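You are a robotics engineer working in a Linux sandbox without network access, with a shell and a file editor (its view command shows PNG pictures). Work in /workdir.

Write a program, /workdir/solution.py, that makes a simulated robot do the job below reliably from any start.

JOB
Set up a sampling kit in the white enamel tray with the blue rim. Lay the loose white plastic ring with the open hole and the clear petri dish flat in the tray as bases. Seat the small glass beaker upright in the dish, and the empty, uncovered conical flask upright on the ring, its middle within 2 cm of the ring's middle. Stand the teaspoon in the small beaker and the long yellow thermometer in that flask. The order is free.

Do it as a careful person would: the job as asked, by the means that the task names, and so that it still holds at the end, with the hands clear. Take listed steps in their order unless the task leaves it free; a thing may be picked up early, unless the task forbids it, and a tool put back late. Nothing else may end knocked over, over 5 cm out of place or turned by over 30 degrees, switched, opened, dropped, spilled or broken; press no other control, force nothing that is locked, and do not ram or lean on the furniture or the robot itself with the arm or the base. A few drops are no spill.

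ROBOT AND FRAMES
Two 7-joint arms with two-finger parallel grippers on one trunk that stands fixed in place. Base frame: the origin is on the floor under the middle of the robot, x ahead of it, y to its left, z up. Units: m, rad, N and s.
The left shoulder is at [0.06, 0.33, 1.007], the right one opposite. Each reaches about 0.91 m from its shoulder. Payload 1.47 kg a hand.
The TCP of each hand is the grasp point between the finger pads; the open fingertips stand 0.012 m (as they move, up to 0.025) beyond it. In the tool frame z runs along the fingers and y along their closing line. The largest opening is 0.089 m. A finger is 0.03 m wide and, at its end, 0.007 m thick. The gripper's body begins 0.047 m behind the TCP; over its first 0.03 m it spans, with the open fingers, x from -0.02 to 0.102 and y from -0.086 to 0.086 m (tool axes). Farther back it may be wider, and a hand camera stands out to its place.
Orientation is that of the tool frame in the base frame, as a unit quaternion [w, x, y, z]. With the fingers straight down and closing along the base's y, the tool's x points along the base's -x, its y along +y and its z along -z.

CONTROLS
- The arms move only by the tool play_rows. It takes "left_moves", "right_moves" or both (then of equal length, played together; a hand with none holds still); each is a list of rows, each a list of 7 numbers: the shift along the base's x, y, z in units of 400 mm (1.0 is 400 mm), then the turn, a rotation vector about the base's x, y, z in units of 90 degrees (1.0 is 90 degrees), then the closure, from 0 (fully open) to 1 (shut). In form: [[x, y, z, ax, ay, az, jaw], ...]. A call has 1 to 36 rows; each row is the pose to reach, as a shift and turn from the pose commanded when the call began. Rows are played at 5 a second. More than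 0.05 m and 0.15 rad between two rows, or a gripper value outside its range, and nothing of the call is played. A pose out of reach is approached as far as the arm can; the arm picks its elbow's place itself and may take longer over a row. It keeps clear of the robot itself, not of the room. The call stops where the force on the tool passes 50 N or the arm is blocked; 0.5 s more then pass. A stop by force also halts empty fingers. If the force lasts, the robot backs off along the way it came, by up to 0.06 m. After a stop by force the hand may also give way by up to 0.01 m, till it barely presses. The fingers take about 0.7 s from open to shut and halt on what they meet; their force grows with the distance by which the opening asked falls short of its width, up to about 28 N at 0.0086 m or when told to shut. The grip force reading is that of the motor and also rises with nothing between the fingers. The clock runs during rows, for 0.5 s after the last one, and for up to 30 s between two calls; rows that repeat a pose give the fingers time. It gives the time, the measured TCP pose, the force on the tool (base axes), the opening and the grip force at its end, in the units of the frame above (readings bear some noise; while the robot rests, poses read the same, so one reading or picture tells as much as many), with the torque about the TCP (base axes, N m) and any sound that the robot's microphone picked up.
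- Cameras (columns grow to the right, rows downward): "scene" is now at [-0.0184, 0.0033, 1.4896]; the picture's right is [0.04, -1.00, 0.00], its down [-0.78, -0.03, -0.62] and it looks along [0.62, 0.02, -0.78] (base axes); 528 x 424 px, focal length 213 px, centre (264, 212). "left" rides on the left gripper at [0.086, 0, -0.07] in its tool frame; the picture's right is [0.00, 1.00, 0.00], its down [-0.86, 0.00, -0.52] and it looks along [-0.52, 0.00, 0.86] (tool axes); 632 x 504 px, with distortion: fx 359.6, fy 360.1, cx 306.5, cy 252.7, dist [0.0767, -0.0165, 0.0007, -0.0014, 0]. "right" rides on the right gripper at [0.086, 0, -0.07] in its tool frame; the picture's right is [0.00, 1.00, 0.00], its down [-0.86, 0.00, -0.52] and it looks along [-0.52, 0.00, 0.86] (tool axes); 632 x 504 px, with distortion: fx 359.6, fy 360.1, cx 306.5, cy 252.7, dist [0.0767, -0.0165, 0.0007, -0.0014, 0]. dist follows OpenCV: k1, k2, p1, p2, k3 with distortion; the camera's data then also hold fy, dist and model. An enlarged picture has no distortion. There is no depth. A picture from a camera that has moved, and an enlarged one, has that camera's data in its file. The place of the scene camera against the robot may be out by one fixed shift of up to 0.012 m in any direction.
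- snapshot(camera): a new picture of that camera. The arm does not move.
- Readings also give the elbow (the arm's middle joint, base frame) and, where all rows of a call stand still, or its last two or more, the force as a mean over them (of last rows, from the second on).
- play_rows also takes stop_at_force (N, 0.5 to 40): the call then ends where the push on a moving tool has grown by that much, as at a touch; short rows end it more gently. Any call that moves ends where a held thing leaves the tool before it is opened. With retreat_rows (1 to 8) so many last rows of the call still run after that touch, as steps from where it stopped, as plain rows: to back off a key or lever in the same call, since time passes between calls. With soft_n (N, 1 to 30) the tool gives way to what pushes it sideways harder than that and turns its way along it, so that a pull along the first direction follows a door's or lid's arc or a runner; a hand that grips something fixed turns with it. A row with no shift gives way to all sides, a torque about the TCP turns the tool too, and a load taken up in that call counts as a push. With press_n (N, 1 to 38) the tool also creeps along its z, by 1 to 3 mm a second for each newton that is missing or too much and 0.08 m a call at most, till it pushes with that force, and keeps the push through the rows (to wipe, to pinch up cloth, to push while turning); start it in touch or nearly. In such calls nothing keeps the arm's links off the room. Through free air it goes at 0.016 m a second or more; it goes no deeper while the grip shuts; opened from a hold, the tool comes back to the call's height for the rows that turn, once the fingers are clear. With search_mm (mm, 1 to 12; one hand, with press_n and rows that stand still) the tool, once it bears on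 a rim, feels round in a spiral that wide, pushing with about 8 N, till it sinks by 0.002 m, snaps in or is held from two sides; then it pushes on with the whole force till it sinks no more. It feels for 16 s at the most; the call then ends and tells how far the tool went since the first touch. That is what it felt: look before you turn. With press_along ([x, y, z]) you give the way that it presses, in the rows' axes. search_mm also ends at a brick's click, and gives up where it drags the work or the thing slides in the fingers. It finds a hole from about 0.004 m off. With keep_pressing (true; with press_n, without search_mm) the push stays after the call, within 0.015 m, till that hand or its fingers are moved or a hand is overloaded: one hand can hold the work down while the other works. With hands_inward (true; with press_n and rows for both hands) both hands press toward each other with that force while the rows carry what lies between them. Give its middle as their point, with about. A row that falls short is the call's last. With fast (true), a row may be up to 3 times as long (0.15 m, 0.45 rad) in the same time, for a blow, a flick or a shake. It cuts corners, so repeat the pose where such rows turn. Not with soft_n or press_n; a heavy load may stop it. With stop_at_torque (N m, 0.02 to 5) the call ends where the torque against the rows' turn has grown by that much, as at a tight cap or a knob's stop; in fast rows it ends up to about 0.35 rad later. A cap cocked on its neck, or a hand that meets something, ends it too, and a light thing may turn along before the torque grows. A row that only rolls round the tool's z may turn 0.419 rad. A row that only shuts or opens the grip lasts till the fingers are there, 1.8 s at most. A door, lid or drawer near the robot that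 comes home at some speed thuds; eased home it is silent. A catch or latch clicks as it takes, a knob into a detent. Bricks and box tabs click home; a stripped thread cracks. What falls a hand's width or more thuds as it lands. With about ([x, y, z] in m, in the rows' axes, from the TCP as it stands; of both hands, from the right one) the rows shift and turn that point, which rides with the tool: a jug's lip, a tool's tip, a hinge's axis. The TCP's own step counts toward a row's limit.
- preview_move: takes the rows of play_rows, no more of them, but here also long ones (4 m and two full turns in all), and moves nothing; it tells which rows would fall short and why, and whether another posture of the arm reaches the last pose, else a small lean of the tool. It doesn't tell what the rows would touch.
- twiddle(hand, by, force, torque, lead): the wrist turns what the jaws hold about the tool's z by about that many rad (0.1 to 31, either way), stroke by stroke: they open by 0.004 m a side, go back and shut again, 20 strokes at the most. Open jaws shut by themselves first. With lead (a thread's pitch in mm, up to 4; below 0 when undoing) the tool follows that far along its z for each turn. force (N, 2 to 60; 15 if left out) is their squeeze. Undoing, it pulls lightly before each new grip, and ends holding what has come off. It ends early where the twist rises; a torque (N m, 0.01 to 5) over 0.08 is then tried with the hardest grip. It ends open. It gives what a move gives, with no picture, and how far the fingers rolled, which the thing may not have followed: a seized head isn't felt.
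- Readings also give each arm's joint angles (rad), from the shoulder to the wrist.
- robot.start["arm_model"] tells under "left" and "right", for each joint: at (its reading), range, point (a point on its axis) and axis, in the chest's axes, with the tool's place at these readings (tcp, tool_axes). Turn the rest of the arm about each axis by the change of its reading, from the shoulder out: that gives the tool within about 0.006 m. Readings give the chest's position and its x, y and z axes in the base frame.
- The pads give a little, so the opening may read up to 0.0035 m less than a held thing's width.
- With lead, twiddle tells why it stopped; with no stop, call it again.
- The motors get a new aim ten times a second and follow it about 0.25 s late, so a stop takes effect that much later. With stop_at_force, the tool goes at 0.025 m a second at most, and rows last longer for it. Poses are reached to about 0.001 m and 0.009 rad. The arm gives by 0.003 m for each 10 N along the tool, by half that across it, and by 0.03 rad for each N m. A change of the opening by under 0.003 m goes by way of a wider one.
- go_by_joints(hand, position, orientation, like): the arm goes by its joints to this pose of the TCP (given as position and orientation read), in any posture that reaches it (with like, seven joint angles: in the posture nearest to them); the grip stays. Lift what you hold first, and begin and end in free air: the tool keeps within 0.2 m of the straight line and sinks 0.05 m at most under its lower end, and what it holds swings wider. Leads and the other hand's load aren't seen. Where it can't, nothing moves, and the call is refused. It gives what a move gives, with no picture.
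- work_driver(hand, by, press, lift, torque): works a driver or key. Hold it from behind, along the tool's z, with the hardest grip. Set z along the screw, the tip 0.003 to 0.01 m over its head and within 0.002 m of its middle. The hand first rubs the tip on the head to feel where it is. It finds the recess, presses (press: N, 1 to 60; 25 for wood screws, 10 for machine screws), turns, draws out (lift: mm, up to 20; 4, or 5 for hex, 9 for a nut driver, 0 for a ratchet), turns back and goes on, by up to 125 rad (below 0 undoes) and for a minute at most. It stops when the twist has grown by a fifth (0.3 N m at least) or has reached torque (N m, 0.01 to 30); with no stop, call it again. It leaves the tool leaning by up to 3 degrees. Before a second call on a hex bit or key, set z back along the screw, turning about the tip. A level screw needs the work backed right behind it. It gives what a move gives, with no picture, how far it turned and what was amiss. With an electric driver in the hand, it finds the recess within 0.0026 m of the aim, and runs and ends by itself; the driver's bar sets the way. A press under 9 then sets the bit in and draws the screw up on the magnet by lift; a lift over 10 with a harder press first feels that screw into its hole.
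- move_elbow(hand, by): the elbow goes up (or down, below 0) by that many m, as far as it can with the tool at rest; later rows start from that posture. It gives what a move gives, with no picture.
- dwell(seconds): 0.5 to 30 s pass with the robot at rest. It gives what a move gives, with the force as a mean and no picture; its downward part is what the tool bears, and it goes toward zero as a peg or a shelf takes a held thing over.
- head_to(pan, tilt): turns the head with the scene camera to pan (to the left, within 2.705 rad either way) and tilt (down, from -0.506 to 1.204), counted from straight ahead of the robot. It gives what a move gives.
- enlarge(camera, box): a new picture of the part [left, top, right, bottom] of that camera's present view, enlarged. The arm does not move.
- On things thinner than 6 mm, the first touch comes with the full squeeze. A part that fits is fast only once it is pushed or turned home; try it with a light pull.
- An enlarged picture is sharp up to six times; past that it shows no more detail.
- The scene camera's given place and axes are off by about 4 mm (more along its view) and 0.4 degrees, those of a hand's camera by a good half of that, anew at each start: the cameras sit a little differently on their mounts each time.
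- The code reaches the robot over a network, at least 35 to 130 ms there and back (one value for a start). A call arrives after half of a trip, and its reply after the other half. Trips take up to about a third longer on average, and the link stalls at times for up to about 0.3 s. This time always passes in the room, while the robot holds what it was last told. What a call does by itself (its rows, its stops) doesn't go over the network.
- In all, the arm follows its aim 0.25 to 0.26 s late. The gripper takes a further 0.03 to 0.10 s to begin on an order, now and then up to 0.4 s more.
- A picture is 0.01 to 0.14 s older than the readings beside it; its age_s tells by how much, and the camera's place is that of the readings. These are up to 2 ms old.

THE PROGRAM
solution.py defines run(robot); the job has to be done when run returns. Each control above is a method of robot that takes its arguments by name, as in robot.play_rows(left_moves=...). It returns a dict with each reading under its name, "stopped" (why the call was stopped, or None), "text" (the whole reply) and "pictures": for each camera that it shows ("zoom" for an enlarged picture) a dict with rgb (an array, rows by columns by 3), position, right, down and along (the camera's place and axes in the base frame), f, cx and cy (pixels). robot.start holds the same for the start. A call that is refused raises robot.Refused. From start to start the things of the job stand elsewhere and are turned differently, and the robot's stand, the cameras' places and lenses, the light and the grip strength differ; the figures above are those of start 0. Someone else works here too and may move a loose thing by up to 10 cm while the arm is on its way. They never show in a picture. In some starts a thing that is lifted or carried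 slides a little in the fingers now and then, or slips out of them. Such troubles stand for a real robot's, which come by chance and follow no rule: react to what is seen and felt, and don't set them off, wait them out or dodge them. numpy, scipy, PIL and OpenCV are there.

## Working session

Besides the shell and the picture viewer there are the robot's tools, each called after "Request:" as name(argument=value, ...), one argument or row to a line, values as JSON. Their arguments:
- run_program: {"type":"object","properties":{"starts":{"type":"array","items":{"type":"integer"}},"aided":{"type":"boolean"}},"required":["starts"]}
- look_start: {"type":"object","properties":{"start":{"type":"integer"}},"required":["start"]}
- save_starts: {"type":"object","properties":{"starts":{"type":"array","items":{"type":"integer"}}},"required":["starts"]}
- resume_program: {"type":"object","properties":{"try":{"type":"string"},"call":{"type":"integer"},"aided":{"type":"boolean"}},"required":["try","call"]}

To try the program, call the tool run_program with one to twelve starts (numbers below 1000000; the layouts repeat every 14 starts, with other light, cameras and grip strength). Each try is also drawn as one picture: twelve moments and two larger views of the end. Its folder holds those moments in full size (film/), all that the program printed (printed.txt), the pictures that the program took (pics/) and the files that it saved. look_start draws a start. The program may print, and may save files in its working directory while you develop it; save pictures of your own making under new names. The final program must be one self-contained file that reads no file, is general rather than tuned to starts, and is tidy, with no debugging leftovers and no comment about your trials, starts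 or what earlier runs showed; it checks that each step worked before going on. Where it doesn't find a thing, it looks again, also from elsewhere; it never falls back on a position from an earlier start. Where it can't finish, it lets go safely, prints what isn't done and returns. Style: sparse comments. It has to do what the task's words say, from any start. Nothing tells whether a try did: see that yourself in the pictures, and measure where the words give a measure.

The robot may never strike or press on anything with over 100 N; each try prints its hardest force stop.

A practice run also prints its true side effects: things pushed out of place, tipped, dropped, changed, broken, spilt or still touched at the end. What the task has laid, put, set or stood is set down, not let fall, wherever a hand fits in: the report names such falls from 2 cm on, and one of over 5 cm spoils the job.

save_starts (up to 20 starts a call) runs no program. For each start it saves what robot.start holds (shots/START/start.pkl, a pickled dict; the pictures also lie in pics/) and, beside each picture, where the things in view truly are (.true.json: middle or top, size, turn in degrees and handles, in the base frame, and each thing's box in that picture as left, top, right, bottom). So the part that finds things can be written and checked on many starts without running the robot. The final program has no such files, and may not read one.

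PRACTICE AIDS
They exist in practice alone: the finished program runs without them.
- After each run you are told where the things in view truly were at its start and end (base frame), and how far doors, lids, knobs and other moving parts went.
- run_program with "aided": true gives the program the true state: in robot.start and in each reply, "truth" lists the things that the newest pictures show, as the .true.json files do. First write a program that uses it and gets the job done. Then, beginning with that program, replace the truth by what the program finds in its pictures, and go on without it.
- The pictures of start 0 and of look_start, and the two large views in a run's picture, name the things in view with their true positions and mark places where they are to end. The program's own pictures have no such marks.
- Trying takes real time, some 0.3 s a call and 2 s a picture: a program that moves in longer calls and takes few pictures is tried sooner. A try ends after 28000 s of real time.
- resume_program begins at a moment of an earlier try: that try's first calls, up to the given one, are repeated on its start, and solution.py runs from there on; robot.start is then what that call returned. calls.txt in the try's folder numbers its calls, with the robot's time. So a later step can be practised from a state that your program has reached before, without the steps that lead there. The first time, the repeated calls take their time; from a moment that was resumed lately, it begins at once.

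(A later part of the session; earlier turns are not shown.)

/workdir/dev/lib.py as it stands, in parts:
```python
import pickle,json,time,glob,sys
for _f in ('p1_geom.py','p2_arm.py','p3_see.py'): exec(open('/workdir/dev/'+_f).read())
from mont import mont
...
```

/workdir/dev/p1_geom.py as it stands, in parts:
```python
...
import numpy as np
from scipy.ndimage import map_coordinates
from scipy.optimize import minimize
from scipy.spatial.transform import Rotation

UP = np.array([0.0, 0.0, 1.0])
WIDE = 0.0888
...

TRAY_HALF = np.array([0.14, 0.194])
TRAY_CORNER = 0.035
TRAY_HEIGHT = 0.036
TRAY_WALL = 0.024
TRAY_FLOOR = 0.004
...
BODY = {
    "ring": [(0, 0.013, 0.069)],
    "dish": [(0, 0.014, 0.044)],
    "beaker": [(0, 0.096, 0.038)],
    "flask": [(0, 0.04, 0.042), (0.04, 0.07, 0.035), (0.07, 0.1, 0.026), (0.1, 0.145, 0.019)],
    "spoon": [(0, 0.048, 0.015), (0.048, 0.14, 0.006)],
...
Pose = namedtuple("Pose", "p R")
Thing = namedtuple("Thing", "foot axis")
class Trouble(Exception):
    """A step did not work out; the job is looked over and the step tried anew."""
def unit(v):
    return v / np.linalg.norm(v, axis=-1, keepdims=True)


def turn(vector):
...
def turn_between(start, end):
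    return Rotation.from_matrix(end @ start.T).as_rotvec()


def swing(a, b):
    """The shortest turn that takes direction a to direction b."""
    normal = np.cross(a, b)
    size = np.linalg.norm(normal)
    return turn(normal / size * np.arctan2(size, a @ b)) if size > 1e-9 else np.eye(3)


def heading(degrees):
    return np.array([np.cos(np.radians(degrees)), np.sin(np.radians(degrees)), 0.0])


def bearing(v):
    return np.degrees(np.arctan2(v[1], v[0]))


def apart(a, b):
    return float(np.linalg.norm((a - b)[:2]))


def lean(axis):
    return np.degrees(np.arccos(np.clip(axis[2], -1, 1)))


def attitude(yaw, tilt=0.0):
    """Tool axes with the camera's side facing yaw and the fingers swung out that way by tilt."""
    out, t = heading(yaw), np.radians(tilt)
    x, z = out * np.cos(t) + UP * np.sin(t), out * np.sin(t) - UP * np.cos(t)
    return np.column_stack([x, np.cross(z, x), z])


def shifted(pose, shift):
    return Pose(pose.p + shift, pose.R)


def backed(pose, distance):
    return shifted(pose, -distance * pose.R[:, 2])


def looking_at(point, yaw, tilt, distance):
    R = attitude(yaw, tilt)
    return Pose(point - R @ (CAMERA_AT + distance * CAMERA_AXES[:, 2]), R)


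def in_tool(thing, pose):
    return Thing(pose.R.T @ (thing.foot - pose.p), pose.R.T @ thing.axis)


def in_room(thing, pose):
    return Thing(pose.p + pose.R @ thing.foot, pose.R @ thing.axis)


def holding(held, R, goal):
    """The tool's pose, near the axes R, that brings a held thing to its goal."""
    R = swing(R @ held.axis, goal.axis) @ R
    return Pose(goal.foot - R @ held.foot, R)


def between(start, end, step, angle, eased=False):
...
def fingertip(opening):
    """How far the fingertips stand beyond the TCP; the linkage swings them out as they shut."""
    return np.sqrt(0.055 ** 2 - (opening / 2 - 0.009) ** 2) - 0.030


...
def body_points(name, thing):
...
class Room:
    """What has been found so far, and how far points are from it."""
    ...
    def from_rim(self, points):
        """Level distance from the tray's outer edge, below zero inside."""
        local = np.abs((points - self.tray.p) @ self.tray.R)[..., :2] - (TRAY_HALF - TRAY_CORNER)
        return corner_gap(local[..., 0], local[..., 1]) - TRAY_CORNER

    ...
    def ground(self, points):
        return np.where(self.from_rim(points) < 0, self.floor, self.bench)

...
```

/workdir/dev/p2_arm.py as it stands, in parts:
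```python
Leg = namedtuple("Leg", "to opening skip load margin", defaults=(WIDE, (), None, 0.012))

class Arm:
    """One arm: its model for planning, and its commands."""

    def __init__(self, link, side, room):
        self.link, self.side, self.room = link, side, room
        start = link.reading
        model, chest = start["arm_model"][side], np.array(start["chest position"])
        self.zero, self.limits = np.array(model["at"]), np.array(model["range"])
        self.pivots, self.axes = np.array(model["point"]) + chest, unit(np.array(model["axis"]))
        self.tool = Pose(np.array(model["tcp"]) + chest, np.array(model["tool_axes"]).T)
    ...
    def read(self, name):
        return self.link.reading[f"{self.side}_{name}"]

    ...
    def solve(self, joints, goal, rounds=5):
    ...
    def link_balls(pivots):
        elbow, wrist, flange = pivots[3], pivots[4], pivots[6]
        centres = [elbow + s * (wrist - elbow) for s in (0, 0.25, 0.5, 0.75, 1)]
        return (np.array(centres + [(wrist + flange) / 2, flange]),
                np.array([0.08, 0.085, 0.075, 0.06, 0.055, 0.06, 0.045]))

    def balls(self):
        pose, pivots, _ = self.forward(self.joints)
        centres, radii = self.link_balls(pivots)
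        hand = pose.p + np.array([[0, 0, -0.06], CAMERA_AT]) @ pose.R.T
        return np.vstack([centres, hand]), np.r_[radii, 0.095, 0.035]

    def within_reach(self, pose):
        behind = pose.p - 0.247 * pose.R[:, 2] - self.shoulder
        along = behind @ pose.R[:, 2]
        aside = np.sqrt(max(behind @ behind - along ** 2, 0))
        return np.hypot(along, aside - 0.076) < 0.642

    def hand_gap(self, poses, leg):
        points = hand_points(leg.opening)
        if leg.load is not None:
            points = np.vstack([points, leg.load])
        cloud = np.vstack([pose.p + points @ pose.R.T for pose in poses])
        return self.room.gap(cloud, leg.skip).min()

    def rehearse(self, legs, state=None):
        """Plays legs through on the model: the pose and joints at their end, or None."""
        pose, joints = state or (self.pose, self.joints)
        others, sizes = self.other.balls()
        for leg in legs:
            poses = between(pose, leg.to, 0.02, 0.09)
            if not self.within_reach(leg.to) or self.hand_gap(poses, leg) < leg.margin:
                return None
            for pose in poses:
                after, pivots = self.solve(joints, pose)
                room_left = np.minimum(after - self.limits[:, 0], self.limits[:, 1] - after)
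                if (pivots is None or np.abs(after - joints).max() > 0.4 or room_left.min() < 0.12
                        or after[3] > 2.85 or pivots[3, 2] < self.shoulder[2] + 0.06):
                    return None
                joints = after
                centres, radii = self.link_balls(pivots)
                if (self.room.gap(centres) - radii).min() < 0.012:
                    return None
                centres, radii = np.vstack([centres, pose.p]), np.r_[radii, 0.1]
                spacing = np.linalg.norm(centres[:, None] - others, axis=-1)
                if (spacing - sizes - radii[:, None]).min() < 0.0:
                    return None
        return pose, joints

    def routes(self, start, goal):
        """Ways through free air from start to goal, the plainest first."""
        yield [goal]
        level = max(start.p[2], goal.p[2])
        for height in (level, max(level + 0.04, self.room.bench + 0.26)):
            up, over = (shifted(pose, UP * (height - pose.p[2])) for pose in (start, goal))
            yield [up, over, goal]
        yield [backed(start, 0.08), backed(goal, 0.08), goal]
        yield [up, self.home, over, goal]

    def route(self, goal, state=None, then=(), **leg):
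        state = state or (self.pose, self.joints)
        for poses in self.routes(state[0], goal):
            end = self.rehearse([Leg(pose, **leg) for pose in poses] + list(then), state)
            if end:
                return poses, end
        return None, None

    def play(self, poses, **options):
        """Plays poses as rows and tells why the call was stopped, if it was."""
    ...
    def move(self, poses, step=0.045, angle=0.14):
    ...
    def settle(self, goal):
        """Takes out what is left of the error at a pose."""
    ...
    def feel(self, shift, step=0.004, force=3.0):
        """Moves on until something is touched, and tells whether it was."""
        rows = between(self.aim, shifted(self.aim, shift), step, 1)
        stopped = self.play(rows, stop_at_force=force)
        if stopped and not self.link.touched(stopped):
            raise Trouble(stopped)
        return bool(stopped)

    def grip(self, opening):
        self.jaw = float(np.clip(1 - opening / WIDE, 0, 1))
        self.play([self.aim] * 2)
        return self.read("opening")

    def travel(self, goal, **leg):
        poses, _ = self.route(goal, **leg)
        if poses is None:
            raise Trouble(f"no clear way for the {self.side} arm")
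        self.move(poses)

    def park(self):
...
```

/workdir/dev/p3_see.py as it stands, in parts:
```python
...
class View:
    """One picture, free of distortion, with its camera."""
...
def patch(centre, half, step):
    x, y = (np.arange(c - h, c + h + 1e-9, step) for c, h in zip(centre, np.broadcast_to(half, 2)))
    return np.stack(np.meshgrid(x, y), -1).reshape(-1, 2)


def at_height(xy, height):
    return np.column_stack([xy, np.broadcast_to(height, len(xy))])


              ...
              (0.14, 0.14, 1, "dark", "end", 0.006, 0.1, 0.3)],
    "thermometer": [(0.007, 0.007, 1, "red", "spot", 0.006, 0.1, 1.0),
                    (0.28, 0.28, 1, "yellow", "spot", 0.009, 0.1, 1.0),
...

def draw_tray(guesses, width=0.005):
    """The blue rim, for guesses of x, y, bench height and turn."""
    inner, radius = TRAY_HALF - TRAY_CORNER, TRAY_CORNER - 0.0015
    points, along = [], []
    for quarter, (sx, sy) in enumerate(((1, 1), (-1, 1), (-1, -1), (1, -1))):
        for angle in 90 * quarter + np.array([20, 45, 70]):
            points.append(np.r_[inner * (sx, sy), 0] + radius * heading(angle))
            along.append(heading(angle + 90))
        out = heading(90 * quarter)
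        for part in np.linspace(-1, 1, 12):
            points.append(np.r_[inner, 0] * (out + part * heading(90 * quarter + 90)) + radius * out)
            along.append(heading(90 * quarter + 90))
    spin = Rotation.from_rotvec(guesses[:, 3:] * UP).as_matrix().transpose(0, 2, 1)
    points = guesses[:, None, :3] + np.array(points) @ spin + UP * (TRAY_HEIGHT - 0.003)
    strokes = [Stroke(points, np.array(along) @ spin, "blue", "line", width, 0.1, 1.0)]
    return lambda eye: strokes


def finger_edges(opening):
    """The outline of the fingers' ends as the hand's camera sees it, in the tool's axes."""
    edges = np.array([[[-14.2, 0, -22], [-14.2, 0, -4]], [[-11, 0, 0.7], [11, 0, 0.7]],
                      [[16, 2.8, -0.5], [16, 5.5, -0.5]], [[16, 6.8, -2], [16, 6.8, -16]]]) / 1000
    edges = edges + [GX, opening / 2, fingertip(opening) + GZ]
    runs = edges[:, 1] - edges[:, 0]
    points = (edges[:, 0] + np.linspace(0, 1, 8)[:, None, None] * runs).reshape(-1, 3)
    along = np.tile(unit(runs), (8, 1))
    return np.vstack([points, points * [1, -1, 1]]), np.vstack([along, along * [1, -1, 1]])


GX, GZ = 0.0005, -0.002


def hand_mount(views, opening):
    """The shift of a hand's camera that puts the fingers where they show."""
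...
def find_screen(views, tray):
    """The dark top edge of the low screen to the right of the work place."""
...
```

View /workdir/pics/a.png

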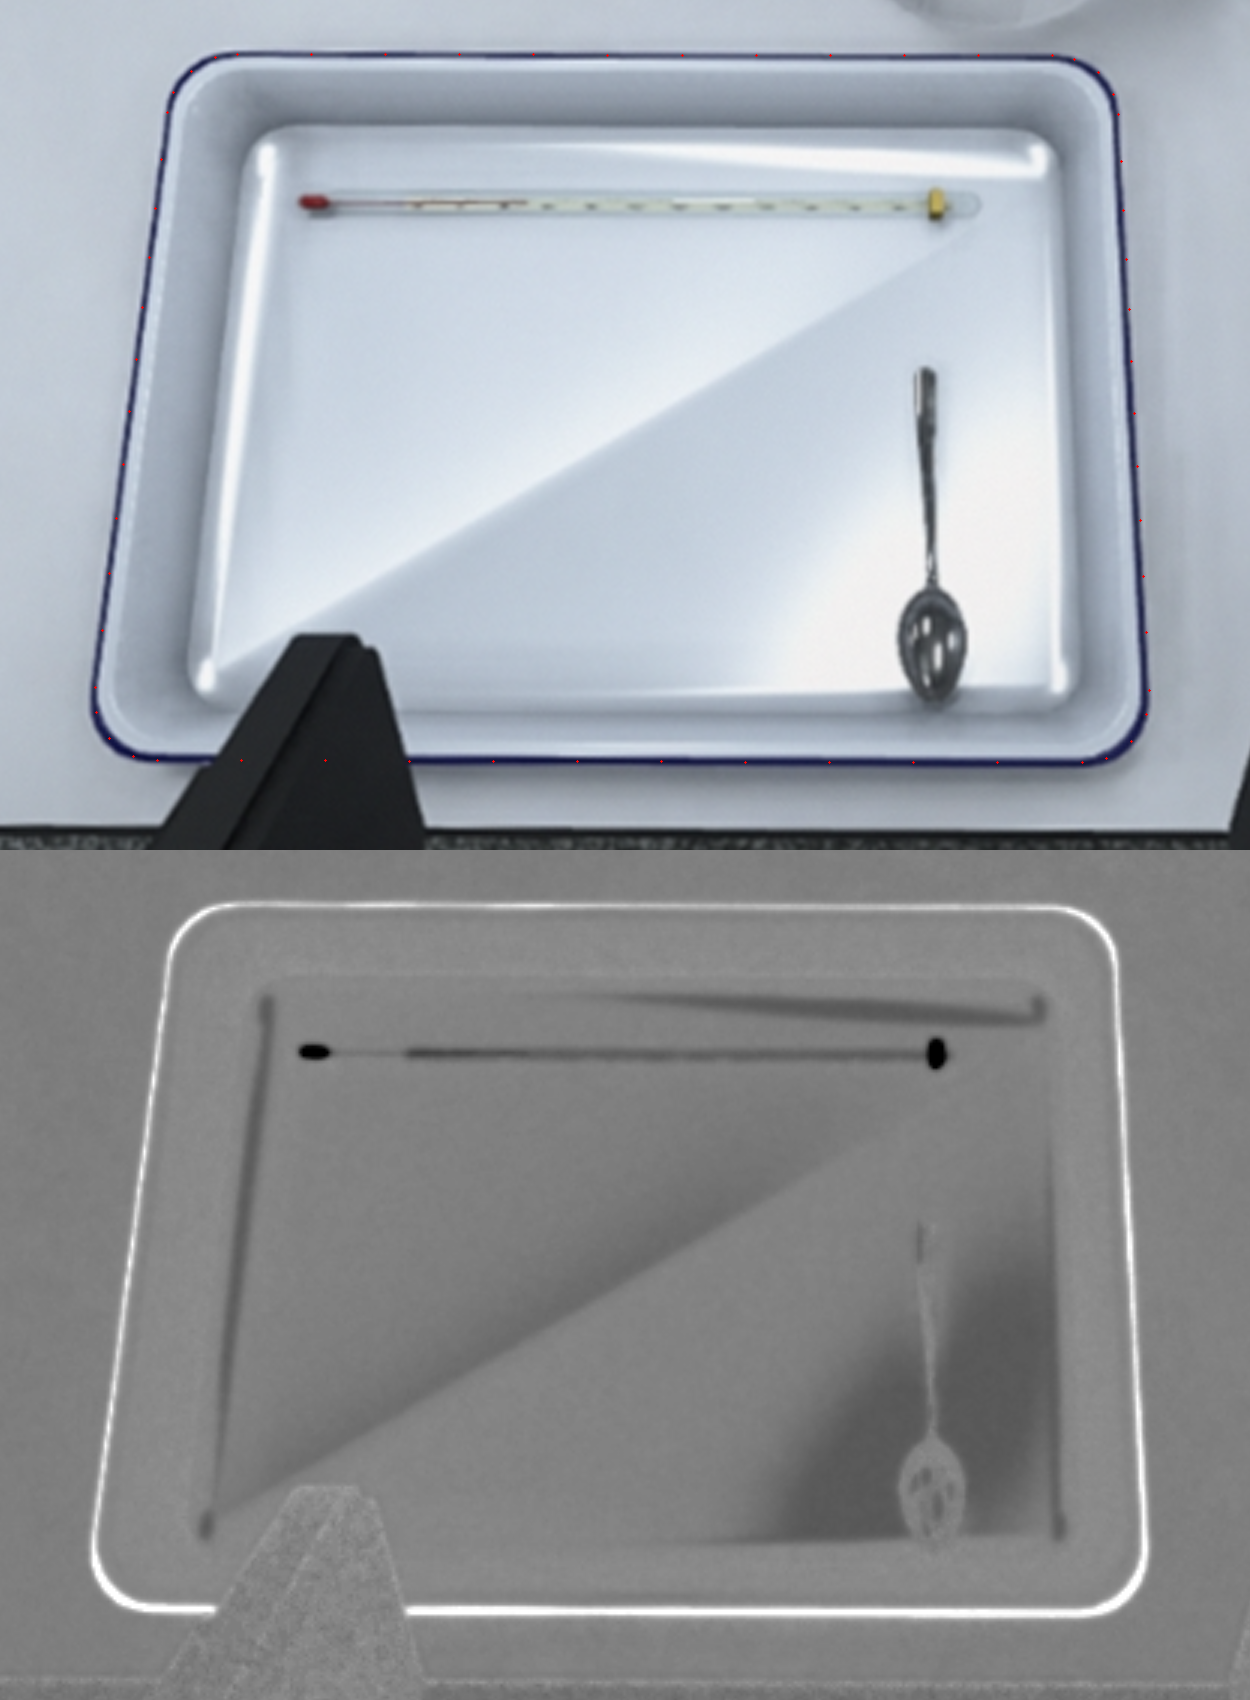

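```bash
cd /workdir/dev; python - <<'E'
import re
s=open('p1_geom.py').read()
s=s.replace("TRAY_HALF = np.array([0.14, 0.194])\nTRAY_CORNER = 0.035\nTRAY_HEIGHT = 0.036\nTRAY_WALL = 0.024","TRAY_HALF = np.array([0.145, 0.1995])\nTRAY_CORNER = 0.028\nTRAY_HEIGHT = 0.04\nTRAY_WALL = 0.03")
s=s.replace("from scipy.ndimage import map_coordinates\nfrom scipy.optimize import minimize\n","")
open('p1_geom.py','w').write(s)
s=open('p3_see.py').read()
s=s.replace("def draw_tray(guesses, width=0.005):","def draw_tray(guesses):").replace('"blue", "line", width, 0.1, 1.0)','"blue", "line", 0.003, 0.1, 1.0)').replace("TRAY_CORNER - 0.0015","TRAY_CORNER - 0.0018").replace("(TRAY_HEIGHT - 0.003)","(TRAY_HEIGHT - 0.0025)")
s=s.replace("edges + [GX, opening / 2, fingertip(opening) + GZ]","edges + [0.0005, opening / 2, fingertip(opening) - 0.002]").replace("GX, GZ = 0.0005, -0.002\n\n\n","")
open('p3_see.py','w').write(s)
s=open('p2_arm.py').read()
s=s.replace('''class Arm:
    """One arm''','''class Link:
    """The line to the robot, with its latest readings."""

    def __init__(self, robot):
        self.robot, self.reading = robot, dict(robot.start)

    def call(self, name, **arguments):
        reply = getattr(self.robot, name)(**arguments)
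        self.reading.update(reply)
        return reply


class Arm:
    """One arm''')
s=s.replace('''        stopped = self.play(rows, stop_at_force=force)
        if stopped and not self.link.touched(stopped):
            raise Trouble(stopped)
        return bool(stopped)''','''        return bool(self.play(rows, stop_at_force=force))''')
s=s.replace('''        yield [goal]
        level = max(start.p[2], goal.p[2])
        for height in (level, max(level + 0.04, self.room.bench + 0.26)):
            up, over = (shifted(pose, UP * (height - pose.p[2])) for pose in (start, goal))
            yield [up, over, goal]
        yield [backed(start, 0.08), backed(goal, 0.08), goal]
        yield [up, self.home, over, goal]
''','''        yield [goal]
        halfway = turn(turn_between(start.R, goal.R) / 2) @ start.R
        for rise in (0, 0.05, 0.12):
            height = max(start.p[2], goal.p[2]) + rise
            up, over = (shifted(pose, UP * (height - pose.p[2])) for pose in (start, goal))
            yield [up, over, goal]
            for part, back in product((0.5, 0.2, 0.8), (0.06, 0.13)):
                by = Pose(up.p + part * (over.p - up.p) - [back, 0, 0], halfway)
                yield [up, by, over, goal]
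        yield [backed(start, 0.08), backed(goal, 0.08), goal]
        yield [up, self.home, over, goal]
''')
s=s.replace('''        for pose in poses:
            rows += between(last, pose, step, angle, eased=True)
            last = pose
''','''        for pose in poses:
            rows += between(last, pose, step, angle, eased=True)
            last = pose
''')
s=s.replace('''        others, sizes = self.other.balls()
        for leg in legs:
            poses = between(pose, leg.to, 0.02, 0.09)
            if not self.within_reach(leg.to) or self.hand_gap(poses, leg) < leg.margin:
                return None
            for pose in poses:
                after, pivots = self.solve(joints, pose)
                room_left = np.minimum(after - self.limits[:, 0], self.limits[:, 1] - after)
                if (pivots is None or np.abs(after - joints).max() > 0.4 or room_left.min() < 0.12
                        or after[3] > 2.85 or pivots[3, 2] < self.shoulder[2] + 0.06):
                    return None
                joints = after
                centres, radii = self.link_balls(pivots)
                if (self.room.gap(centres) - radii).min() < 0.012:
                    return None
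                centres, radii = np.vstack([centres, pose.p]), np.r_[radii, 0.1]
                spacing = np.linalg.norm(centres[:, None] - others, axis=-1)
                if (spacing - sizes - radii[:, None]).min() < 0.0:
                    return None
        return pose, joints
''','''        path = []
        for leg in legs:
            poses = between(pose, leg.to, 0.02, 0.09)
            if not self.within_reach(leg.to) or self.hand_gap(poses, leg) < leg.margin:
                return None
            pose, path = leg.to, path + poses
        others, sizes = self.other.balls()
        for pose in path:
            after, pivots = self.solve(joints, pose)
            room_left = np.minimum(after - self.limits[:, 0], self.limits[:, 1] - after)
            if (pivots is None or np.abs(after - joints).max() > 0.4 or room_left.min() < 0.12
                    or after[3] > 2.85 or pivots[3, 2] < self.shoulder[2] + 0.06):
                return None
            joints = after
            centres, radii = self.link_balls(pivots)
            if (self.room.gap(centres) - radii).min() < 0.012:
                return None
            centres, radii = np.vstack([centres, pose.p]), np.r_[radii, 0.1]
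            spacing = np.linalg.norm(centres[:, None] - others, axis=-1)
            if (spacing - sizes - radii[:, None]).min() < 0.0:
                return None
        return pose, joints
''')
open('p2_arm.py','w').write(s)
E
cat > p5_job.py <<'E'


ORDER = ("dish", "beaker", "spoon", "ring", "flask", "thermometer")
BASE = {"beaker": "dish", "spoon": "beaker", "flask": "ring", "thermometer": "flask"}
RODS = ("spoon", "thermometer")
# Where in the tray the two bases are wanted.
SPOT = {"dish": (-0.03, 0.09), "ring": (-0.03, -0.08)}
# How high above its foot a base bears what stands in or on it.
BEARS = {"dish": 0.0015, "ring": 0.013, "beaker": 0.002, "flask": 0.002}
# Grips: the opening before, the opening asked for, and the range that a true hold reads.
GRIP = {
    "dish": (0.026, 0.0, (-1, 0.012)),
    "ring": (0.064, 0.0, (0.036, 0.054)),
    "beaker": (WIDE, 0.0, (0.06, 0.08)),
    "flask": (0.07, 0.0, (0.026, 0.042)),
    "spoon": (0.03, 0.0, (0.002, 0.014)),
    "thermometer": (0.03, 0.0, (0.002, 0.012)),
}

Hold = namedtuple("Hold", "pose cost low")


def holds(name, thing, ground):
    """Ways to take hold of a thing; a low one has the fingertips on the ground."""
    def low(point, R, cost):
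        sunk = fingertip(GRIP[name][0]) * -R[2, 2] + 0.015 * abs(R[2, 0])
        tips = np.r_[point[:2], ground + sunk]
        return Hold(Pose(tips - 0.015 * R[:, 2] * [1, 1, 0], R), cost, True)

    yaws = range(-180, 180, 15)
    if name in RODS:
        best, choices = (0.124, (0, -0.005)) if name == "spoon" else (0.195, (0, 0.02, 0.04, 0.06, -0.015))
        for off, tilt in product(choices, (0, -15, 15, -30)):
            yield low(thing.foot + (best + off) * thing.axis, attitude(bearing(thing.axis), tilt),
                      abs(tilt) / 15 + abs(off) / 0.03)
    elif name in SPOT:
        radius = 0.0425 if name == "dish" else 0.046
        for yaw, side, tilt in product(yaws, (1, -1), (0, 8)):
            R = attitude(yaw, tilt)
            yield low(thing.foot + side * radius * R[:, 1], R, tilt / 4)
    else:
        height, best = (0.076, 15) if name == "beaker" else (0.122, 50)
        for yaw, tilt in product(yaws, (0, 15, 30, 45) if name == "beaker" else (20, 35, 50, 65)):
            yield Hold(Pose(thing.foot + height * UP, attitude(yaw, tilt)), abs(tilt - best) / 30, False)


class Job:
    def __init__(self, link):
        self.room = Room()
        self.left, self.right = self.arms = [Arm(link, side, self.room) for side in ("left", "right")]
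        self.left.other, self.right.other = self.right, self.left
        self.eyes = Eyes(link, self.room)
        self.surveys = 0

    def unfold(self):
        for arm in self.arms:
            aside = Pose(arm.shoulder + [0.3, -0.03 * arm.outward, 0.245], attitude(-150 * arm.outward))
            arm.move([aside, arm.home])

    def survey(self):
        views = []
        for arm, sights in ((self.left, (((0.53, 0.24), 0, 42), ((0.58, -0.06), -50, 52))),
                            (self.right, (((0.52, -0.15), 0, 42), ((0.63, -0.05), 20, 42)))):
            for point, yaw, tilt in sights:
                pose = looking_at(np.r_[point, 0.85], yaw, tilt, 0.46 if self.room.tray is None else 0.53)
                if self.room.tray is None:
                    arm.move([pose])
                else:
                    arm.travel(pose)
                views.append(self.eyes.shoot(arm, "survey"))
            if self.room.tray is None:
                arm.move([arm.home])
            else:
                arm.park()
        self.eyes.survey(views)

    def done(self, name):
        room = self.room
        thing = room.things.get(name)
        if thing is None:
            return False
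        if name in SPOT:
            return (lean(thing.axis) < 4
                    and room.from_rim(thing.foot) < -(BODY[name][0][2] + TRAY_WALL))
        if not self.done(BASE[name]):
            return False
        offset = apart(thing.foot, room.things[BASE[name]].foot)
        if name in RODS:
            return lean(thing.axis) < 50 and offset < 0.045
        return lean(thing.axis) < 4 and offset < 0.012

    def free_spot(self, name, wish, in_tray):
        room, radius = self.room, BODY[name][0][2]
        places = at_height(patch(wish[:2], 0.2, 0.005), 0.0)
        places[:, 2] = room.ground(places)
        free = room.gap(places + 0.008 * UP, (name, "bench")) - radius
        if in_tray:
            free[room.from_rim(places) > 0] = -1
        cost = np.linalg.norm((places - wish)[:, :2], axis=1) + 4 * np.maximum(0.02 - free, 0)
        return places[np.argmin(cost + 9 * (free < 0.003))]

    def seat(self, name):
        """Where the foot of a thing belongs."""
        if name in SPOT:
            tray = self.room.tray
            return self.free_spot(name, tray.p + tray.R @ np.r_[SPOT[name], 0], True)
        return self.room.things[BASE[name]].foot + BEARS[BASE[name]] * UP

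    def placing(self, name, held, seat, yaw, base):
        """The tool's poses over the seat and at it, for a held thing and the hand's direction."""
        slant, back = {"spoon": (12, 0.008), "thermometer": (4, 0.005)}.get(name, (0, 0)) if base else (0, 0)
        goal = Thing(seat - back * heading(yaw), turn(np.radians(slant) * heading(yaw + 90)) @ UP)
        tilt = np.degrees(np.arctan2(held.axis[0], -held.axis[2]))
        pose = holding(held, attitude(yaw, tilt), goal)
        rise = BODY[base][-1][1] + 0.025 if base in ("beaker", "flask") else 0.055
        return shifted(pose, rise * goal.axis), pose

    def plan_drop(self, arm, name, held, width, seat, base, state=None):
        """A way to the seat: the poses that lead over it, and the hand's direction there."""
        state = state or (arm.pose, arm.joints)
        opening, load = GRIP[name][0], body_points(name, held)
        skip = (name, "bench") if name in SPOT else (name,)
        options = []
        for yaw in range(-180, 180, 15):
            over, pose = self.placing(name, held, seat, yaw, base)
            if arm.within_reach(pose) and arm.within_reach(over):
                gap = arm.hand_gap([pose, backed(pose, 0.03), over], Leg(pose, opening, skip))
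                if gap > 0.002:
                    spin = np.linalg.norm(turn_between(state[0].R, pose.R))
                    options.append((arm.strain(pose) + spin / 2 + 0.01 / gap, yaw, over, pose))
        for _, yaw, over, pose in sorted(options, key=lambda option: option[0])[:5]:
            then = [Leg(pose, width, skip, None, 0.002), Leg(backed(pose, 0.08), opening, skip, None, 0.002)]
            poses, _ = arm.route(over, state, then, opening=width, skip=(name,), load=load, margin=0.01)
            if poses:
                return poses, yaw
        return None

    def plan(self, name, seat, base):
        """The arm and the hold that bring a thing to the seat."""
        thing, (opening, _, (_, width)) = self.room.things[name], GRIP[name]
        options = []
        for hold, arm in product(holds(name, thing, self.room.ground(thing.foot + 0.05 * thing.axis)), self.arms):
            held = in_tool(thing, hold.pose)
            if arm.within_reach(hold.pose) and any(
                    arm.within_reach(self.placing(name, held, seat, yaw, base)[1])
                    for yaw in range(-180, 180, 30)):
                leg = Leg(hold.pose, opening, (name, "bench") if hold.low else (name,), None, 0.002)
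                gap = arm.hand_gap([backed(hold.pose, d) for d in (0, 0.02, 0.05)], leg)
                if gap > leg.margin:
                    options.append((hold.cost + arm.strain(hold.pose) + 0.012 / gap, arm, hold, held, leg))
        for _, arm, hold, held, leg in sorted(options, key=lambda option: option[0])[:30]:
            then = [leg, leg._replace(to=shifted(hold.pose, 0.055 * UP), opening=width)]
            poses, state = arm.route(backed(hold.pose, 0.09), then=then, opening=opening)
            if poses and self.plan_drop(arm, name, held, width, seat, base, state):
                return arm, hold, poses
        return None

    def reach_for(self, name, seat, base):
        """Brings a hand before the thing, and gives the hold for where it is now seen."""
        for _ in range(4):
            plan = self.plan(name, seat, base)
            if plan is None:
                return None
            arm, hold, poses = plan
            if np.linalg.norm(arm.other.pose.p - arm.other.home.p) > 0.01:
                arm.other.park()
            arm.jaw = 1 - GRIP[name][0] / WIDE
            arm.move(poses)
            before = self.room.things[name]
            now = self.eyes.find_again(name, [self.eyes.shoot(arm, "ready " + name)])
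            if apart(now.foot, before.foot) < 0.008 and now.axis @ before.axis > 0.998:
                spin = swing(before.axis, now.axis)
                pose = Pose(now.foot + spin @ (hold.pose.p - before.foot), spin @ hold.pose.R)
                return arm, hold._replace(pose=pose)
        raise Trouble(f"the {name} does not stay put")

    def take(self, arm, name, hold):
        opening, squeeze, (least, most) = GRIP[name]
        near = backed(hold.pose, 0.008 if hold.low else 0.0)
        arm.move([backed(hold.pose, 0.06)])
        arm.settle(backed(hold.pose, 0.06))
        if arm.feel(near.p - arm.pose.p, 0.005):
            raise Trouble(f"something is in the way of the {name}")
        self.eyes.shoot(arm, "at " + name)
        if hold.low:
            if not arm.feel(-0.016 * UP, 0.001):
                raise Trouble(f"no ground felt at the {name}")
            arm.move([shifted(arm.aim, (0.001 + fingertip((least + most) / 2) - fingertip(opening)) * UP)])
        held = in_tool(self.room.things[name], arm.pose)
        arm.grip(squeeze)
        width = arm.grip(squeeze)
        if not least < width < most:
            raise Trouble(f"the {name} was missed")
        arm.move([shifted(arm.aim, 0.055 * UP)], 0.015)
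        self.eyes.shoot(arm, "lifted " + name)
        return held, width

    def put(self, arm, name, held, width, seat, base):
        drop = self.plan_drop(arm, name, held, width, seat, base)
        if drop is None:
            raise Trouble(f"no way on with the {name}")
        poses, yaw = drop
        arm.move(poses, 0.03, 0.1)
        views = [self.eyes.shoot(arm, "over " + name)]
        if abs(arm.read("opening") - width) > 0.002:
            raise Trouble(f"the {name} slipped")
        if name in RODS:
            views += self.watch(arm.other, in_room(held, arm.pose).foot, name)
        held = self.eyes.find_held(name, views, arm, held)
        if base:
            self.eyes.find_again(base, views)
            seat = self.seat(name)
        over, pose = self.placing(name, held, seat, yaw, base)
        arm.move([over])
        arm.settle(over)
        down = unit(pose.p - over.p)
        touched = arm.feel(pose.p - arm.pose.p - 0.008 * down, 0.004, 2.0) or arm.feel(0.022 * down, 0.001, 2.0)
        short = (pose.p - arm.pose.p) @ down
        self.eyes.shoot(arm, f"down {name} {touched} {short:.4f}")
        self.room.things[name] = in_room(held, arm.pose)
        arm.grip(GRIP[name][0])
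        arm.move([backed(arm.aim, 0.09)], 0.012)
        self.eyes.find_again(name, [self.eyes.shoot(arm, "after " + name)])

    def watch(self, arm, point, name):
        """A picture of a point by the free hand."""
        for distance, tilt, off in product((0.3, 0.38), (75, 60), (0, 20, -20, 40, -40)):
            pose = looking_at(point, bearing(point - arm.shoulder) + off, tilt, distance)
            poses, _ = arm.route(pose, margin=0.025)
            if poses:
                arm.move(poses)
                return [self.eyes.shoot(arm, "watch " + name)]
        return []

    def transfer(self, name, seat, base=None):
        reached = self.reach_for(name, seat, base)
        if reached is None:
            return False
        arm, hold = reached
        held, width = self.take(arm, name, hold)
        self.put(arm, name, held, width, seat, base)
        for each in (arm.other, arm):
            each.jaw = 0.0 if each is not arm else each.jaw
            each.park()
        return True

    def step(self, name):
        if self.transfer(name, self.seat(name), BASE.get(name)):
            return
        middle = np.array([0.5, 0.0, self.room.bench])
        if name in RODS or not self.transfer(name, self.free_spot(name, middle, False)):
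            raise Trouble(f"no arm can bring the {name} to its place")

    def work(self):
        self.unfold()
        self.survey()
        for _ in range(9):
            left = [name for name in ORDER if not self.done(name)]
            if not left:
                break
            self.step(left[0])
        self.survey()


def run(robot):
    Job(Link(robot)).work()
E
python - <<'E'
s=open('/workdir/dev/p2_arm.py').read()
s=s.replace('''    def hand_gap(self''','''    def strain(self, pose):
        """How far a pose turns the hand from the way that the arm points."""
        facing = (pose.R[:, 0] + pose.R[:, 2]) * [1, 1, 0]
        return np.arccos(np.clip(unit(facing) @ unit((pose.p - self.shoulder) * [1, 1, 0]), -1, 1)) ** 2 / 3

    def hand_gap(self''')
open('/workdir/dev/p2_arm.py','w').write(s)
E
cat > p4_true.py <<'E'


NAMES={'ring':'bath ring','dish':'petri dish','beaker':'small beaker','flask':'conical flask','spoon':'teaspoon','thermometer':'lab thermometer','large beaker':'large beaker'}
def true_thing(name,t):
    c=np.array(t.get('centre') or t['top'],float)
    if name in ('spoon','thermometer'):
        a=-heading(t['yaw']) if name=='spoon' else heading(t['yaw'])
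        if t['tilt']>30 or t['foot_top_z'][1]-t['foot_top_z'][0]>0.05: a=UP
        L=BODY[name][-1][1]
        return Thing(c-a*L/2,a)
    return Thing(np.r_[c[:2],t['foot_top_z'][0]],UP)

class Eyes:
    def __init__(self, link, room):
        self.link, self.room = link, room
    def shoot(self, arm, tag):
        TAG[0]=tag
        pic=self.link.call("snapshot", camera=arm.side)["pictures"][arm.side]
        return View(pic)
    def survey(self, views):
        room=self.room; T=TRUTH
        if room.tray is None:
            room.bench=0.85
            t=T['enamel tray']; room.tray=Pose(np.r_[(t.get('centre') or t['top'])[:2],0.85],np.eye(3))
            room.screen,_=find_screen(views,room.tray)
            e=np.r_[T['eyewash dust cap']['centre'][:2],0.85]
            room.things['eyewash']=Thing(e,UP); room.things['eyewash lever']=Thing(np.r_[T['eyewash lever']['centre'][:2],0.85],UP)
            room.things['large beaker']=Thing(room.tray.p+[0.249,-0.152,0],UP)
        for n,k in NAMES.items():
            if k in T: room.things[n]=true_thing(n,T[k])
    def find_again(self,name,views):
        t=true_thing(name,TRUTH[NAMES[name]]); log('again',name,'moved',t.foot-self.room.things[name].foot)
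        self.room.things[name]=t
        return t
    def find_held(self,name,views,arm,held):
        e=in_room(held,arm.pose); log('held',name,'expected centre',e.foot+e.axis*BODY[name][-1][1]/2,TRUTH[NAMES[name]])
        return held
E
cat > p9_log.py <<'E'


import pickle, traceback, time
np.set_printoptions(precision=4,suppress=True,linewidth=200)
TRUTH={}; TAG=['']; COUNT=[0]; LOG=open('log.txt','w')
def log(*a): print(*a,file=LOG,flush=True)
_call=Link.call
def _logged(self,name,**kw):
    COUNT[0]+=1
    r=_call(self,name,**kw)
    changed=[]
    for t in r.get('truth') or []:
        o=TRUTH.get(t['name'])
        if o and 'foot_top_z' in t and ((o.get('centre') or o.get('top'))!=(t.get('centre') or t.get('top')) or o['tilt']!=t['tilt']): changed.append(f"{t['name']} {t.get('centre') or t.get('top')} yaw {t['yaw']} tilt {t['tilt']} z {t['foot_top_z']}")
        TRUTH[t['name']]=t
    h='left' if 'left_moves' in kw or 'left' in (kw.get('camera'),kw.get('hand')) else 'right'
    g=self.reading
    if name in('snapshot','enlarge'):
        pic=list(r['pictures'].values())[0]
        pic=dict(pic); pic['rgb']=cv2.imencode('.png',pic['rgb'])[1]
        pickle.dump(dict(pic=pic,side=kw['camera'],tag=TAG[0],truth=dict(TRUTH),fresh=[t['name'] for t in r.get('truth') or []],read={k:v for k,v in g.items() if k not in('pictures','arm_model','truth')}),open(f'{COUNT[0]:03d}.pkl','wb'))
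        log(COUNT[0],'%.1f'%g['time_s'],name,kw['camera'],TAG[0],'|',changed or '')
    else:
        n=len(kw.get(h+'_moves',[]))
        extra=[l for l in r['text'].split('\n') if not l.startswith(('left_','right_','time_s','chest','head pan','left joints','right joints'))]
        log(COUNT[0],'%.1f'%g['time_s'],name,h,n,{k:v for k,v in kw.items() if 'moves' not in k and k.startswith(('stop','press','soft'))} or '',g[h+'_position'],'F',g[h+'_force'],'open',g[h+'_opening'],g[h+'_gripper_force'],'J',np.round(g[h+'_joint angles'],1).tolist(),'STOP '+r['stopped'] if r['stopped'] else '',extra or '',changed or '')
    return r
Link.call=_logged
_run=run
def run(robot):
    for t in robot.start.get('truth') or []: TRUTH[t['name']]=t
    t0=time.process_time()
    try: _run(robot)
    except Exception as e:
        log(traceback.format_exc()); print('EXC',repr(e))
    print('calls',COUNT[0],'cpu %.0f'%(time.process_time()-t0))
E
cat > build_true.sh <<'E'
cd /workdir/dev; cat p1_geom.py p2_arm.py p3_see.py p4_true.py p5_job.py p9_log.py > ../solution.py
E
sh build_true.sh; python -c "import ast;ast.parse(open('/workdir/solution.py').read())"
```

```text
(no output)
```

```bash
cd /workdir/dev; cat > t9.py <<'E'
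import pickle,json,time,glob,sys
for _f in ('p1_geom.py','p2_arm.py','p3_see.py','p4_true.py','p5_job.py'): exec(open('/workdir/dev/'+_f).read())
np.set_printoptions(precision=3,suppress=True,linewidth=170)
class R: pass
def setarm(link,arm,pose,j):
    x,y,z,w=Rotation.from_matrix(pose.R).as_quat()
    link.reading.update({arm.side+'_position':pose.p,arm.side+'_orientation':[w,x,y,z],arm.side+'_joint angles':j})
for s in map(int,sys.argv[1:]):
    r=R(); r.start=pickle.load(open(f'/workdir/shots/{s}/start.pkl','rb'))
    T={}
    for f in glob.glob(f'/workdir/shots/{s}/pics/*.true.json'):
        d=json.load(open(f)); 
        for t in (d if isinstance(d,list) else d['things']): T[t['name']]=t
    link=Link(r); job=Job(link); room=job.room
    for a in job.arms: setarm(link,a,a.home,a.posture)
    room.bench=0.85; t=T['enamel tray']; room.tray=Pose(np.r_[(t.get('centre') or t['top'])[:2],0.85],np.eye(3))
    e=np.r_[T['eyewash dust cap']['centre'][:2],0.85]
    room.screen=Pose(np.array([0.6,e[1]-0.155+0.003,0.85]),np.eye(3))
    room.things['eyewash']=Thing(e,UP); room.things['eyewash lever']=Thing(e+[-0.02,0.035,0],UP)
    room.things['large beaker']=Thing(room.tray.p+[0.249,-0.152,0],UP)
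    for n,k in NAMES.items():
        if k in T: room.things[n]=true_thing(n,T[k])
    out=f'{s}: '; t0=time.time()
    def go(name,seat,base):
        global out
        p=job.plan(name,seat,base)
        if not p: out+=f' {name}:NONE'; return False
        arm,hold,poses=p; held=in_tool(room.things[name],hold.pose)
        _,st=arm.route(backed(hold.pose,0.09),then=[Leg(hold.pose,0.03,(name,'bench'),None,-1),Leg(shifted(hold.pose,0.055*UP),0.03,(name,'bench'),None,-1)],opening=GRIP[name][0])
        ps,yaw=job.plan_drop(arm,name,held,GRIP[name][2][1],seat,base,st)
        room.things[name]=in_room(held,job.placing(name,held,seat,yaw,base)[1])
        out+=f' | {name[:5]} {arm.side[0]} y{bearing(hold.pose.R[:,0]):.0f} t{180-lean(hold.pose.R[:,2]):.0f}>{yaw} n{len(ps)}'+(f' z+{ps[0].p[2]-st[0].p[2]:.2f}' if len(ps)>1 else '')
        return True
    for name in ORDER:
        if not go(name,job.seat(name),BASE.get(name)):
            if go(name,job.free_spot(name,np.array([0.5,0,0.85]),False),None): go(name,job.seat(name),BASE.get(name))
    print(out,f'{time.time()-t0:.0f}s',flush=True)
E
(timeout 550 python t9.py 0 1 2 3 4 5 6 > o1.txt 2>&1 & timeout 550 python t9.py 7 8 9 10 11 12 13 > o2.txt 2>&1; wait); cat o1.txt o2.txt
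```

```text
Traceback (most recent call last):
  File "/workdir/dev/t9.py", line 17, in <module>
    e=np.r_[T['eyewash dust cap']['centre'][:2],0.85]
            ~^^^^^^^^^^^^^^^^^^^^
KeyError: 'eyewash dust cap'
7:  | dish l y-30 t0>-30 n1 | beake l y-60 t15>-45 n1 | spoon r y-0 t0>45 n3 z+0.17 | ring l y-60 t0>-45 n1 | flask l y-60 t50>-60 n1 | therm l y-90 t0>-75 n3 z+0.08 28s
Traceback (most recent call last):
  File "/workdir/dev/t9.py", line 17, in <module>
    e=np.r_[T['eyewash dust cap']['centre'][:2],0.85]
            ~^^^^^^^^^^^^^^^^^^^^
KeyError: 'eyewash dust cap'
```

```bash
cd /workdir/dev; python - <<'E'
s=open('t9.py').read()
s=s.replace("    e=np.r_[T['eyewash dust cap']['centre'][:2],0.85]\n","    e=np.r_[(T.get('eyewash dust cap') or {'centre':[0.757,room.tray.p[1]-0.42]})['centre'][:2],0.85]\n    if 'eyewash dust cap' not in T: print('no eyewash',T.keys())\n")
open('t9.py','w').write(s)
E
(timeout 570 python t9.py 0 1 2 3 4 5 6 > o1.txt 2>&1 & timeout 570 python t9.py 8 9 10 11 12 13 > o2.txt 2>&1; wait); cat o1.txt o2.txt
```

```text
no eyewash dict_keys(['bath ring', 'enamel tray', 'petri dish', 'small beaker', 'conical flask', 'teaspoon', 'lab thermometer'])
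0:  | dish l y-15 t0>-15 n1 | beake l y-60 t15>-45 n1 | spoon r y0 t0>45 n3 z+0.08 | ring l y-45 t0>-45 n1 | flask r y15 t65>15 n1 | therm l y-90 t15>-60 n3 z+0.28 47s
no eyewash dict_keys(['bath ring', 'enamel tray', 'petri dish', 'small beaker', 'conical flask', 'teaspoon', 'lab thermometer'])
1:  | dish l y0 t8>0 n1 beaker:NONE beaker:NONE | spoon l y-0 t0>-45 n3 z+0.16 | ring l y-45 t0>-45 n1 flask:NONE flask:NONE | therm l y-90 t0>-30 n3 z+0.08 24s
no eyewash dict_keys(['bath ring', 'enamel tray', 'petri dish', 'small beaker', 'conical flask', 'teaspoon', 'lab thermometer'])
2:  | dish l y-15 t0>-15 n1 | beake l y-30 t15>-30 n1 | spoon r y-0 t0>45 n3 z+0.17 | ring l y-60 t0>-45 n1 | flask r y0 t50>0 n1 | therm l y-90 t0>-75 n3 z+0.08 33s
no eyewash dict_keys(['bath ring', 'enamel tray', 'petri dish', 'small beaker', 'conical flask', 'teaspoon', 'lab thermometer'])
3:  | dish l y-60 t0>-15 n1 beaker:NONE beaker:NONE | spoon l y-0 t0>-45 n3 z+0.16 | ring r y15 t0>135 n1 | flask r y15 t50>15 n4 z+0.02 | therm l y-90 t0>-45 n3 z+0.08 10s
no eyewash dict_keys(['bath ring', 'enamel tray', 'petri dish', 'small beaker', 'conical flask', 'teaspoon', 'lab thermometer', 'large beaker'])
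4:  | dish l y-60 t0>-60 n1 | beake l y-60 t15>-60 n1 | spoon r y-0 t0>45 n3 z+0.17 | ring l y-60 t0>-45 n1 | flask l y-45 t50>-45 n4 z+0.07 | therm l y-90 t0>-75 n3 z+0.08 34s
no eyewash dict_keys(['bath ring', 'enamel tray', 'petri dish', 'small beaker', 'conical flask', 'teaspoon', 'lab thermometer'])
5:  | dish l y-60 t0>-30 n1 | beake l y-45 t15>-45 n1 | spoon r y-0 t0>45 n3 z+0.08 | ring l y-60 t0>-45 n1 flask:NONE flask:NONE | therm l y-90 t0>-15 n1 51s
no eyewash dict_keys(['bath ring', 'enamel tray', 'petri dish', 'small beaker', 'conical flask', 'teaspoon', 'lab thermometer'])
6:  | dish l y-60 t0>-15 n1 | beake l y-60 t15>-30 n1 | spoon r y0 t15>45 n3 z+0.08 | ring l y-45 t0>-45 n1 | flask l y-30 t50>-30 n4 z+0.07 | therm l y-90 t15>-60 n3 z+0.28 102s
no eyewash dict_keys(['bath ring', 'enamel tray', 'petri dish', 'small beaker', 'conical flask', 'teaspoon', 'lab thermometer'])
8:  | dish l y-30 t0>-30 n1 | beake l y-45 t15>-45 n1 | spoon r y-0 t0>45 n3 z+0.08 | ring l y-60 t0>-45 n1 | flask r y0 t65>15 n1 | therm l y-90 t0>-75 n3 z+0.08 52s
no eyewash dict_keys(['bath ring', 'enamel tray', 'petri dish', 'small beaker', 'conical flask', 'teaspoon', 'lab thermometer'])
9:  | dish l y-45 t0>-15 n1 | beake l y-75 t15>-30 n1 | spoon l y-0 t0>-30 n3 z+0.17 | ring l y-45 t0>-45 n1 | flask l y-45 t50>-45 n1 | therm r y-90 t30>60 n3 z+0.07 67s
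no eyewash dict_keys(['bath ring', 'enamel tray', 'petri dish', 'small beaker', 'conical flask', 'teaspoon', 'lab thermometer', 'paper cover', 'large water flask'])
10:  | dish l y-45 t0>-45 n1 | beake l y-45 t15>-45 n1 | spoon r y-0 t0>45 n3 z+0.08 | ring l y-45 t0>-45 n1 | flask r y0 t50>15 n1 | therm l y-90 t0>-60 n3 z+0.29 65s
11:  | dish l y-75 t0>-30 n1 | beake l y-75 t15>-45 n1 | spoon r y-0 t0>45 n3 z+0.17 | ring l y-60 t0>-45 n1 | flask l y-60 t50>-60 n1 | therm l y-90 t0>-75 n3 z+0.08 30s
12:  | dish l y-15 t0>-15 n1 | beake l y-75 t15>-45 n1 | spoon r y-0 t0>45 n3 z+0.08 | ring l y-45 t0>-45 n1 | flask l y-15 t50>-15 n3 z+0.07 | therm l y-90 t15>-60 n3 z+0.28 65s
no eyewash dict_keys(['bath ring', 'enamel tray', 'petri dish', 'small beaker', 'conical flask', 'teaspoon', 'lab thermometer', 'paper cover'])
13:  | dish l y-15 t0>-15 n1 | beake l y-60 t15>-45 n1 | spoon r y-0 t0>45 n3 z+0.08 | ring l y-45 t0>-45 n1 flask:NONE flask:NONE thermometer:NONE | therm l y-90 t0>-45 n3 z+0.17 thermometer:NONE 52s
```

```bash
cd /workdir/dev; python -m cProfile -s tottime t9.py 11 2>&1 | head -25; python - <<'E'
import json,glob
for s in range(14):
    T={}
    for f in glob.glob(f'/workdir/shots/{s}/pics/*.true.json'):
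        d=json.load(open(f)); 
        for t in (d if isinstance(d,list) else d['things']): T[t['name']]=t
    print(s,{k[:9]:(v.get('centre') or v.get('top'))[:2] for k,v in T.items() if k not in('teaspoon','lab thermometer')})
E
```

```text
11:  | dish l y-75 t0>-30 n1 | beake l y-75 t15>-45 n1 | spoon r y-0 t0>45 n3 z+0.17 | ring l y-60 t0>-45 n1 | flask l y-60 t50>-60 n1 | therm l y-90 t0>-75 n3 z+0.08 37s
         7116331 function calls (7101700 primitive calls) in 38.335 seconds

   Ordered by: internal time

   ncalls  tottime  percall  cumtime  percall filename:lineno(function)
   107628    3.887    0.000    3.887    0.000 <string>:168(corner_gap)
    50915    3.222    0.000    8.793    0.000 <string>:197(gap_to)
   229428    2.905    0.000    2.905    0.000 {method 'reduce' of 'numpy.ufunc' objects}
    85755    2.594    0.000    4.822    0.000 <string>:50(turn)
    32214    2.241    0.000    4.363    0.000 numeric.py:2373(isclose)
    11464    2.016    0.000    6.210    0.001 <string>:59(turn_between)
    10315    2.006    0.000    6.512    0.001 <string>:47(forward)
   166339    0.894    0.000    0.894    0.000 {built-in method numpy.array}
    10174    0.886    0.000    1.228    0.000 _linalg.py:1689(svd)
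   106293    0.873    0.000    1.622    0.000 _linalg.py:2623(norm)
    10374    0.824    0.000    4.939    0.000 <string>:140(box_points)
     5848    0.779    0.000   11.753    0.002 <string>:205(gap)
   115685    0.778    0.000    1.042    0.000 _twodim_base_impl.py:176(eye)
     4234    0.695    0.000   15.234    0.004 <string>:56(solve)
    31159    0.677    0.000    1.007    0.000 function_base.py:26(linspace)
    14660    0.578    0.000    0.754    0.000 _index_tricks_impl.py:344(__getitem__)
    11372    0.575    0.000    1.784    0.000 numeric.py:1556(cross)
    87360    0.433    0.000    1.469    0.000 fromnumeric.py:89(_wrapreduction_any_all)
    68232    0.429    0.000    0.625    0.000 numeric.py:1420(normalize_axis_tuple)
0 {'bath ring': [0.44, -0.015], 'enamel tr': [0.501, 0.26], 'petri dis': [0.575, -0.007], 'small bea': [0.444, -0.201], 'conical f': [0.688, -0.168]}
1 {'bath ring': [0.429, -0.065], 'enamel tr': [0.551, 0.315], 'petri dis': [0.584, -0.184], 'small bea': [0.414, -0.233], 'conical f': [0.705, -0.233]}
2 {'bath ring': [0.44, -0.071], 'enamel tr': [0.501, 0.204], 'petri dis': [0.583, -0.062], 'small bea': [0.535, -0.244], 'conical f': [0.653, -0.221]}
3 {'bath ring': [0.56, -0.168], 'enamel tr': [0.551, 0.3], 'petri dis': [0.642, 0.025], 'small bea': [0.417, -0.256], 'conical f': [0.745, -0.205]}
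4 {'bath ring': [0.408, -0.11], 'enamel tr': [0.469, 0.165], 'petri dis': [0.554, -0.115], 'small bea': [0.385, -0.255], 'conical f': [0.598, -0.256], 'large bea': [0.718, 0.013]}
5 {'bath ring': [0.451, -0.06], 'enamel tr': [0.512, 0.215], 'petri dis': [0.611, -0.06], 'small bea': [0.509, -0.218], 'conical f': [0.695, -0.178]}
6 {'bath ring': [0.44, 0.046], 'enamel tr': [0.501, 0.321], 'petri dis': [0.672, 0.004], 'small bea': [0.443, -0.164], 'conical f': [0.64, -0.157]}
7 {'bath ring': [0.44, -0.061], 'enamel tr': [0.501, 0.214], 'petri dis': [0.6, -0.061], 'small bea': [0.525, -0.214], 'conical f': [0.643, -0.235], 'eyewash l': [0.738, -0.124], 'eyewash d': [0.757, -0.155], 'large bea': [0.75, 0.062]}
8 {'bath ring': [0.411, -0.01], 'enamel tr': [0.472, 0.265], 'petri dis': [0.54, 0.002], 'small bea': [0.54, -0.16], 'conical f': [0.691, -0.126]}
9 {'bath ring': [0.468, 0.003], 'enamel tr': [0.551, 0.292], 'petri dis': [0.631, 0.021], 'small bea': [0.446, -0.217], 'conical f': [0.607, -0.13]}
10 {'bath ring': [0.426, -0.01], 'enamel tr': [0.487, 0.265], 'petri dis': [0.577, -0.035], 'small bea': [0.455, -0.164], 'conical f': [0.66, -0.165], 'paper cov': [0.454, -0.504], 'large wat': [0.574, -0.425]}
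11 {'bath ring': [0.404, -0.06], 'enamel tr': [0.465, 0.215], 'petri dis': [0.564, -0.06], 'small bea': [0.458, -0.206], 'conical f': [0.634, -0.186], 'paper cov': [0.404, -0.554], 'eyewash d': [0.757, -0.105]}
12 {'bath ring': [0.44, -0.011], 'enamel tr': [0.501, 0.264], 'petri dis': [0.6, 0.011], 'small bea': [0.526, -0.249], 'conical f': [0.671, -0.13], 'eyewash d': [0.757, -0.155], 'eyewash l': [0.738, -0.124]}
13 {'bath ring': [0.49, -0.035], 'enamel tr': [0.551, 0.24], 'petri dis': [0.537, -0.187], 'small bea': [0.419, -0.217], 'conical f': [0.723, -0.173], 'paper cov': [0.454, -0.554]}
```

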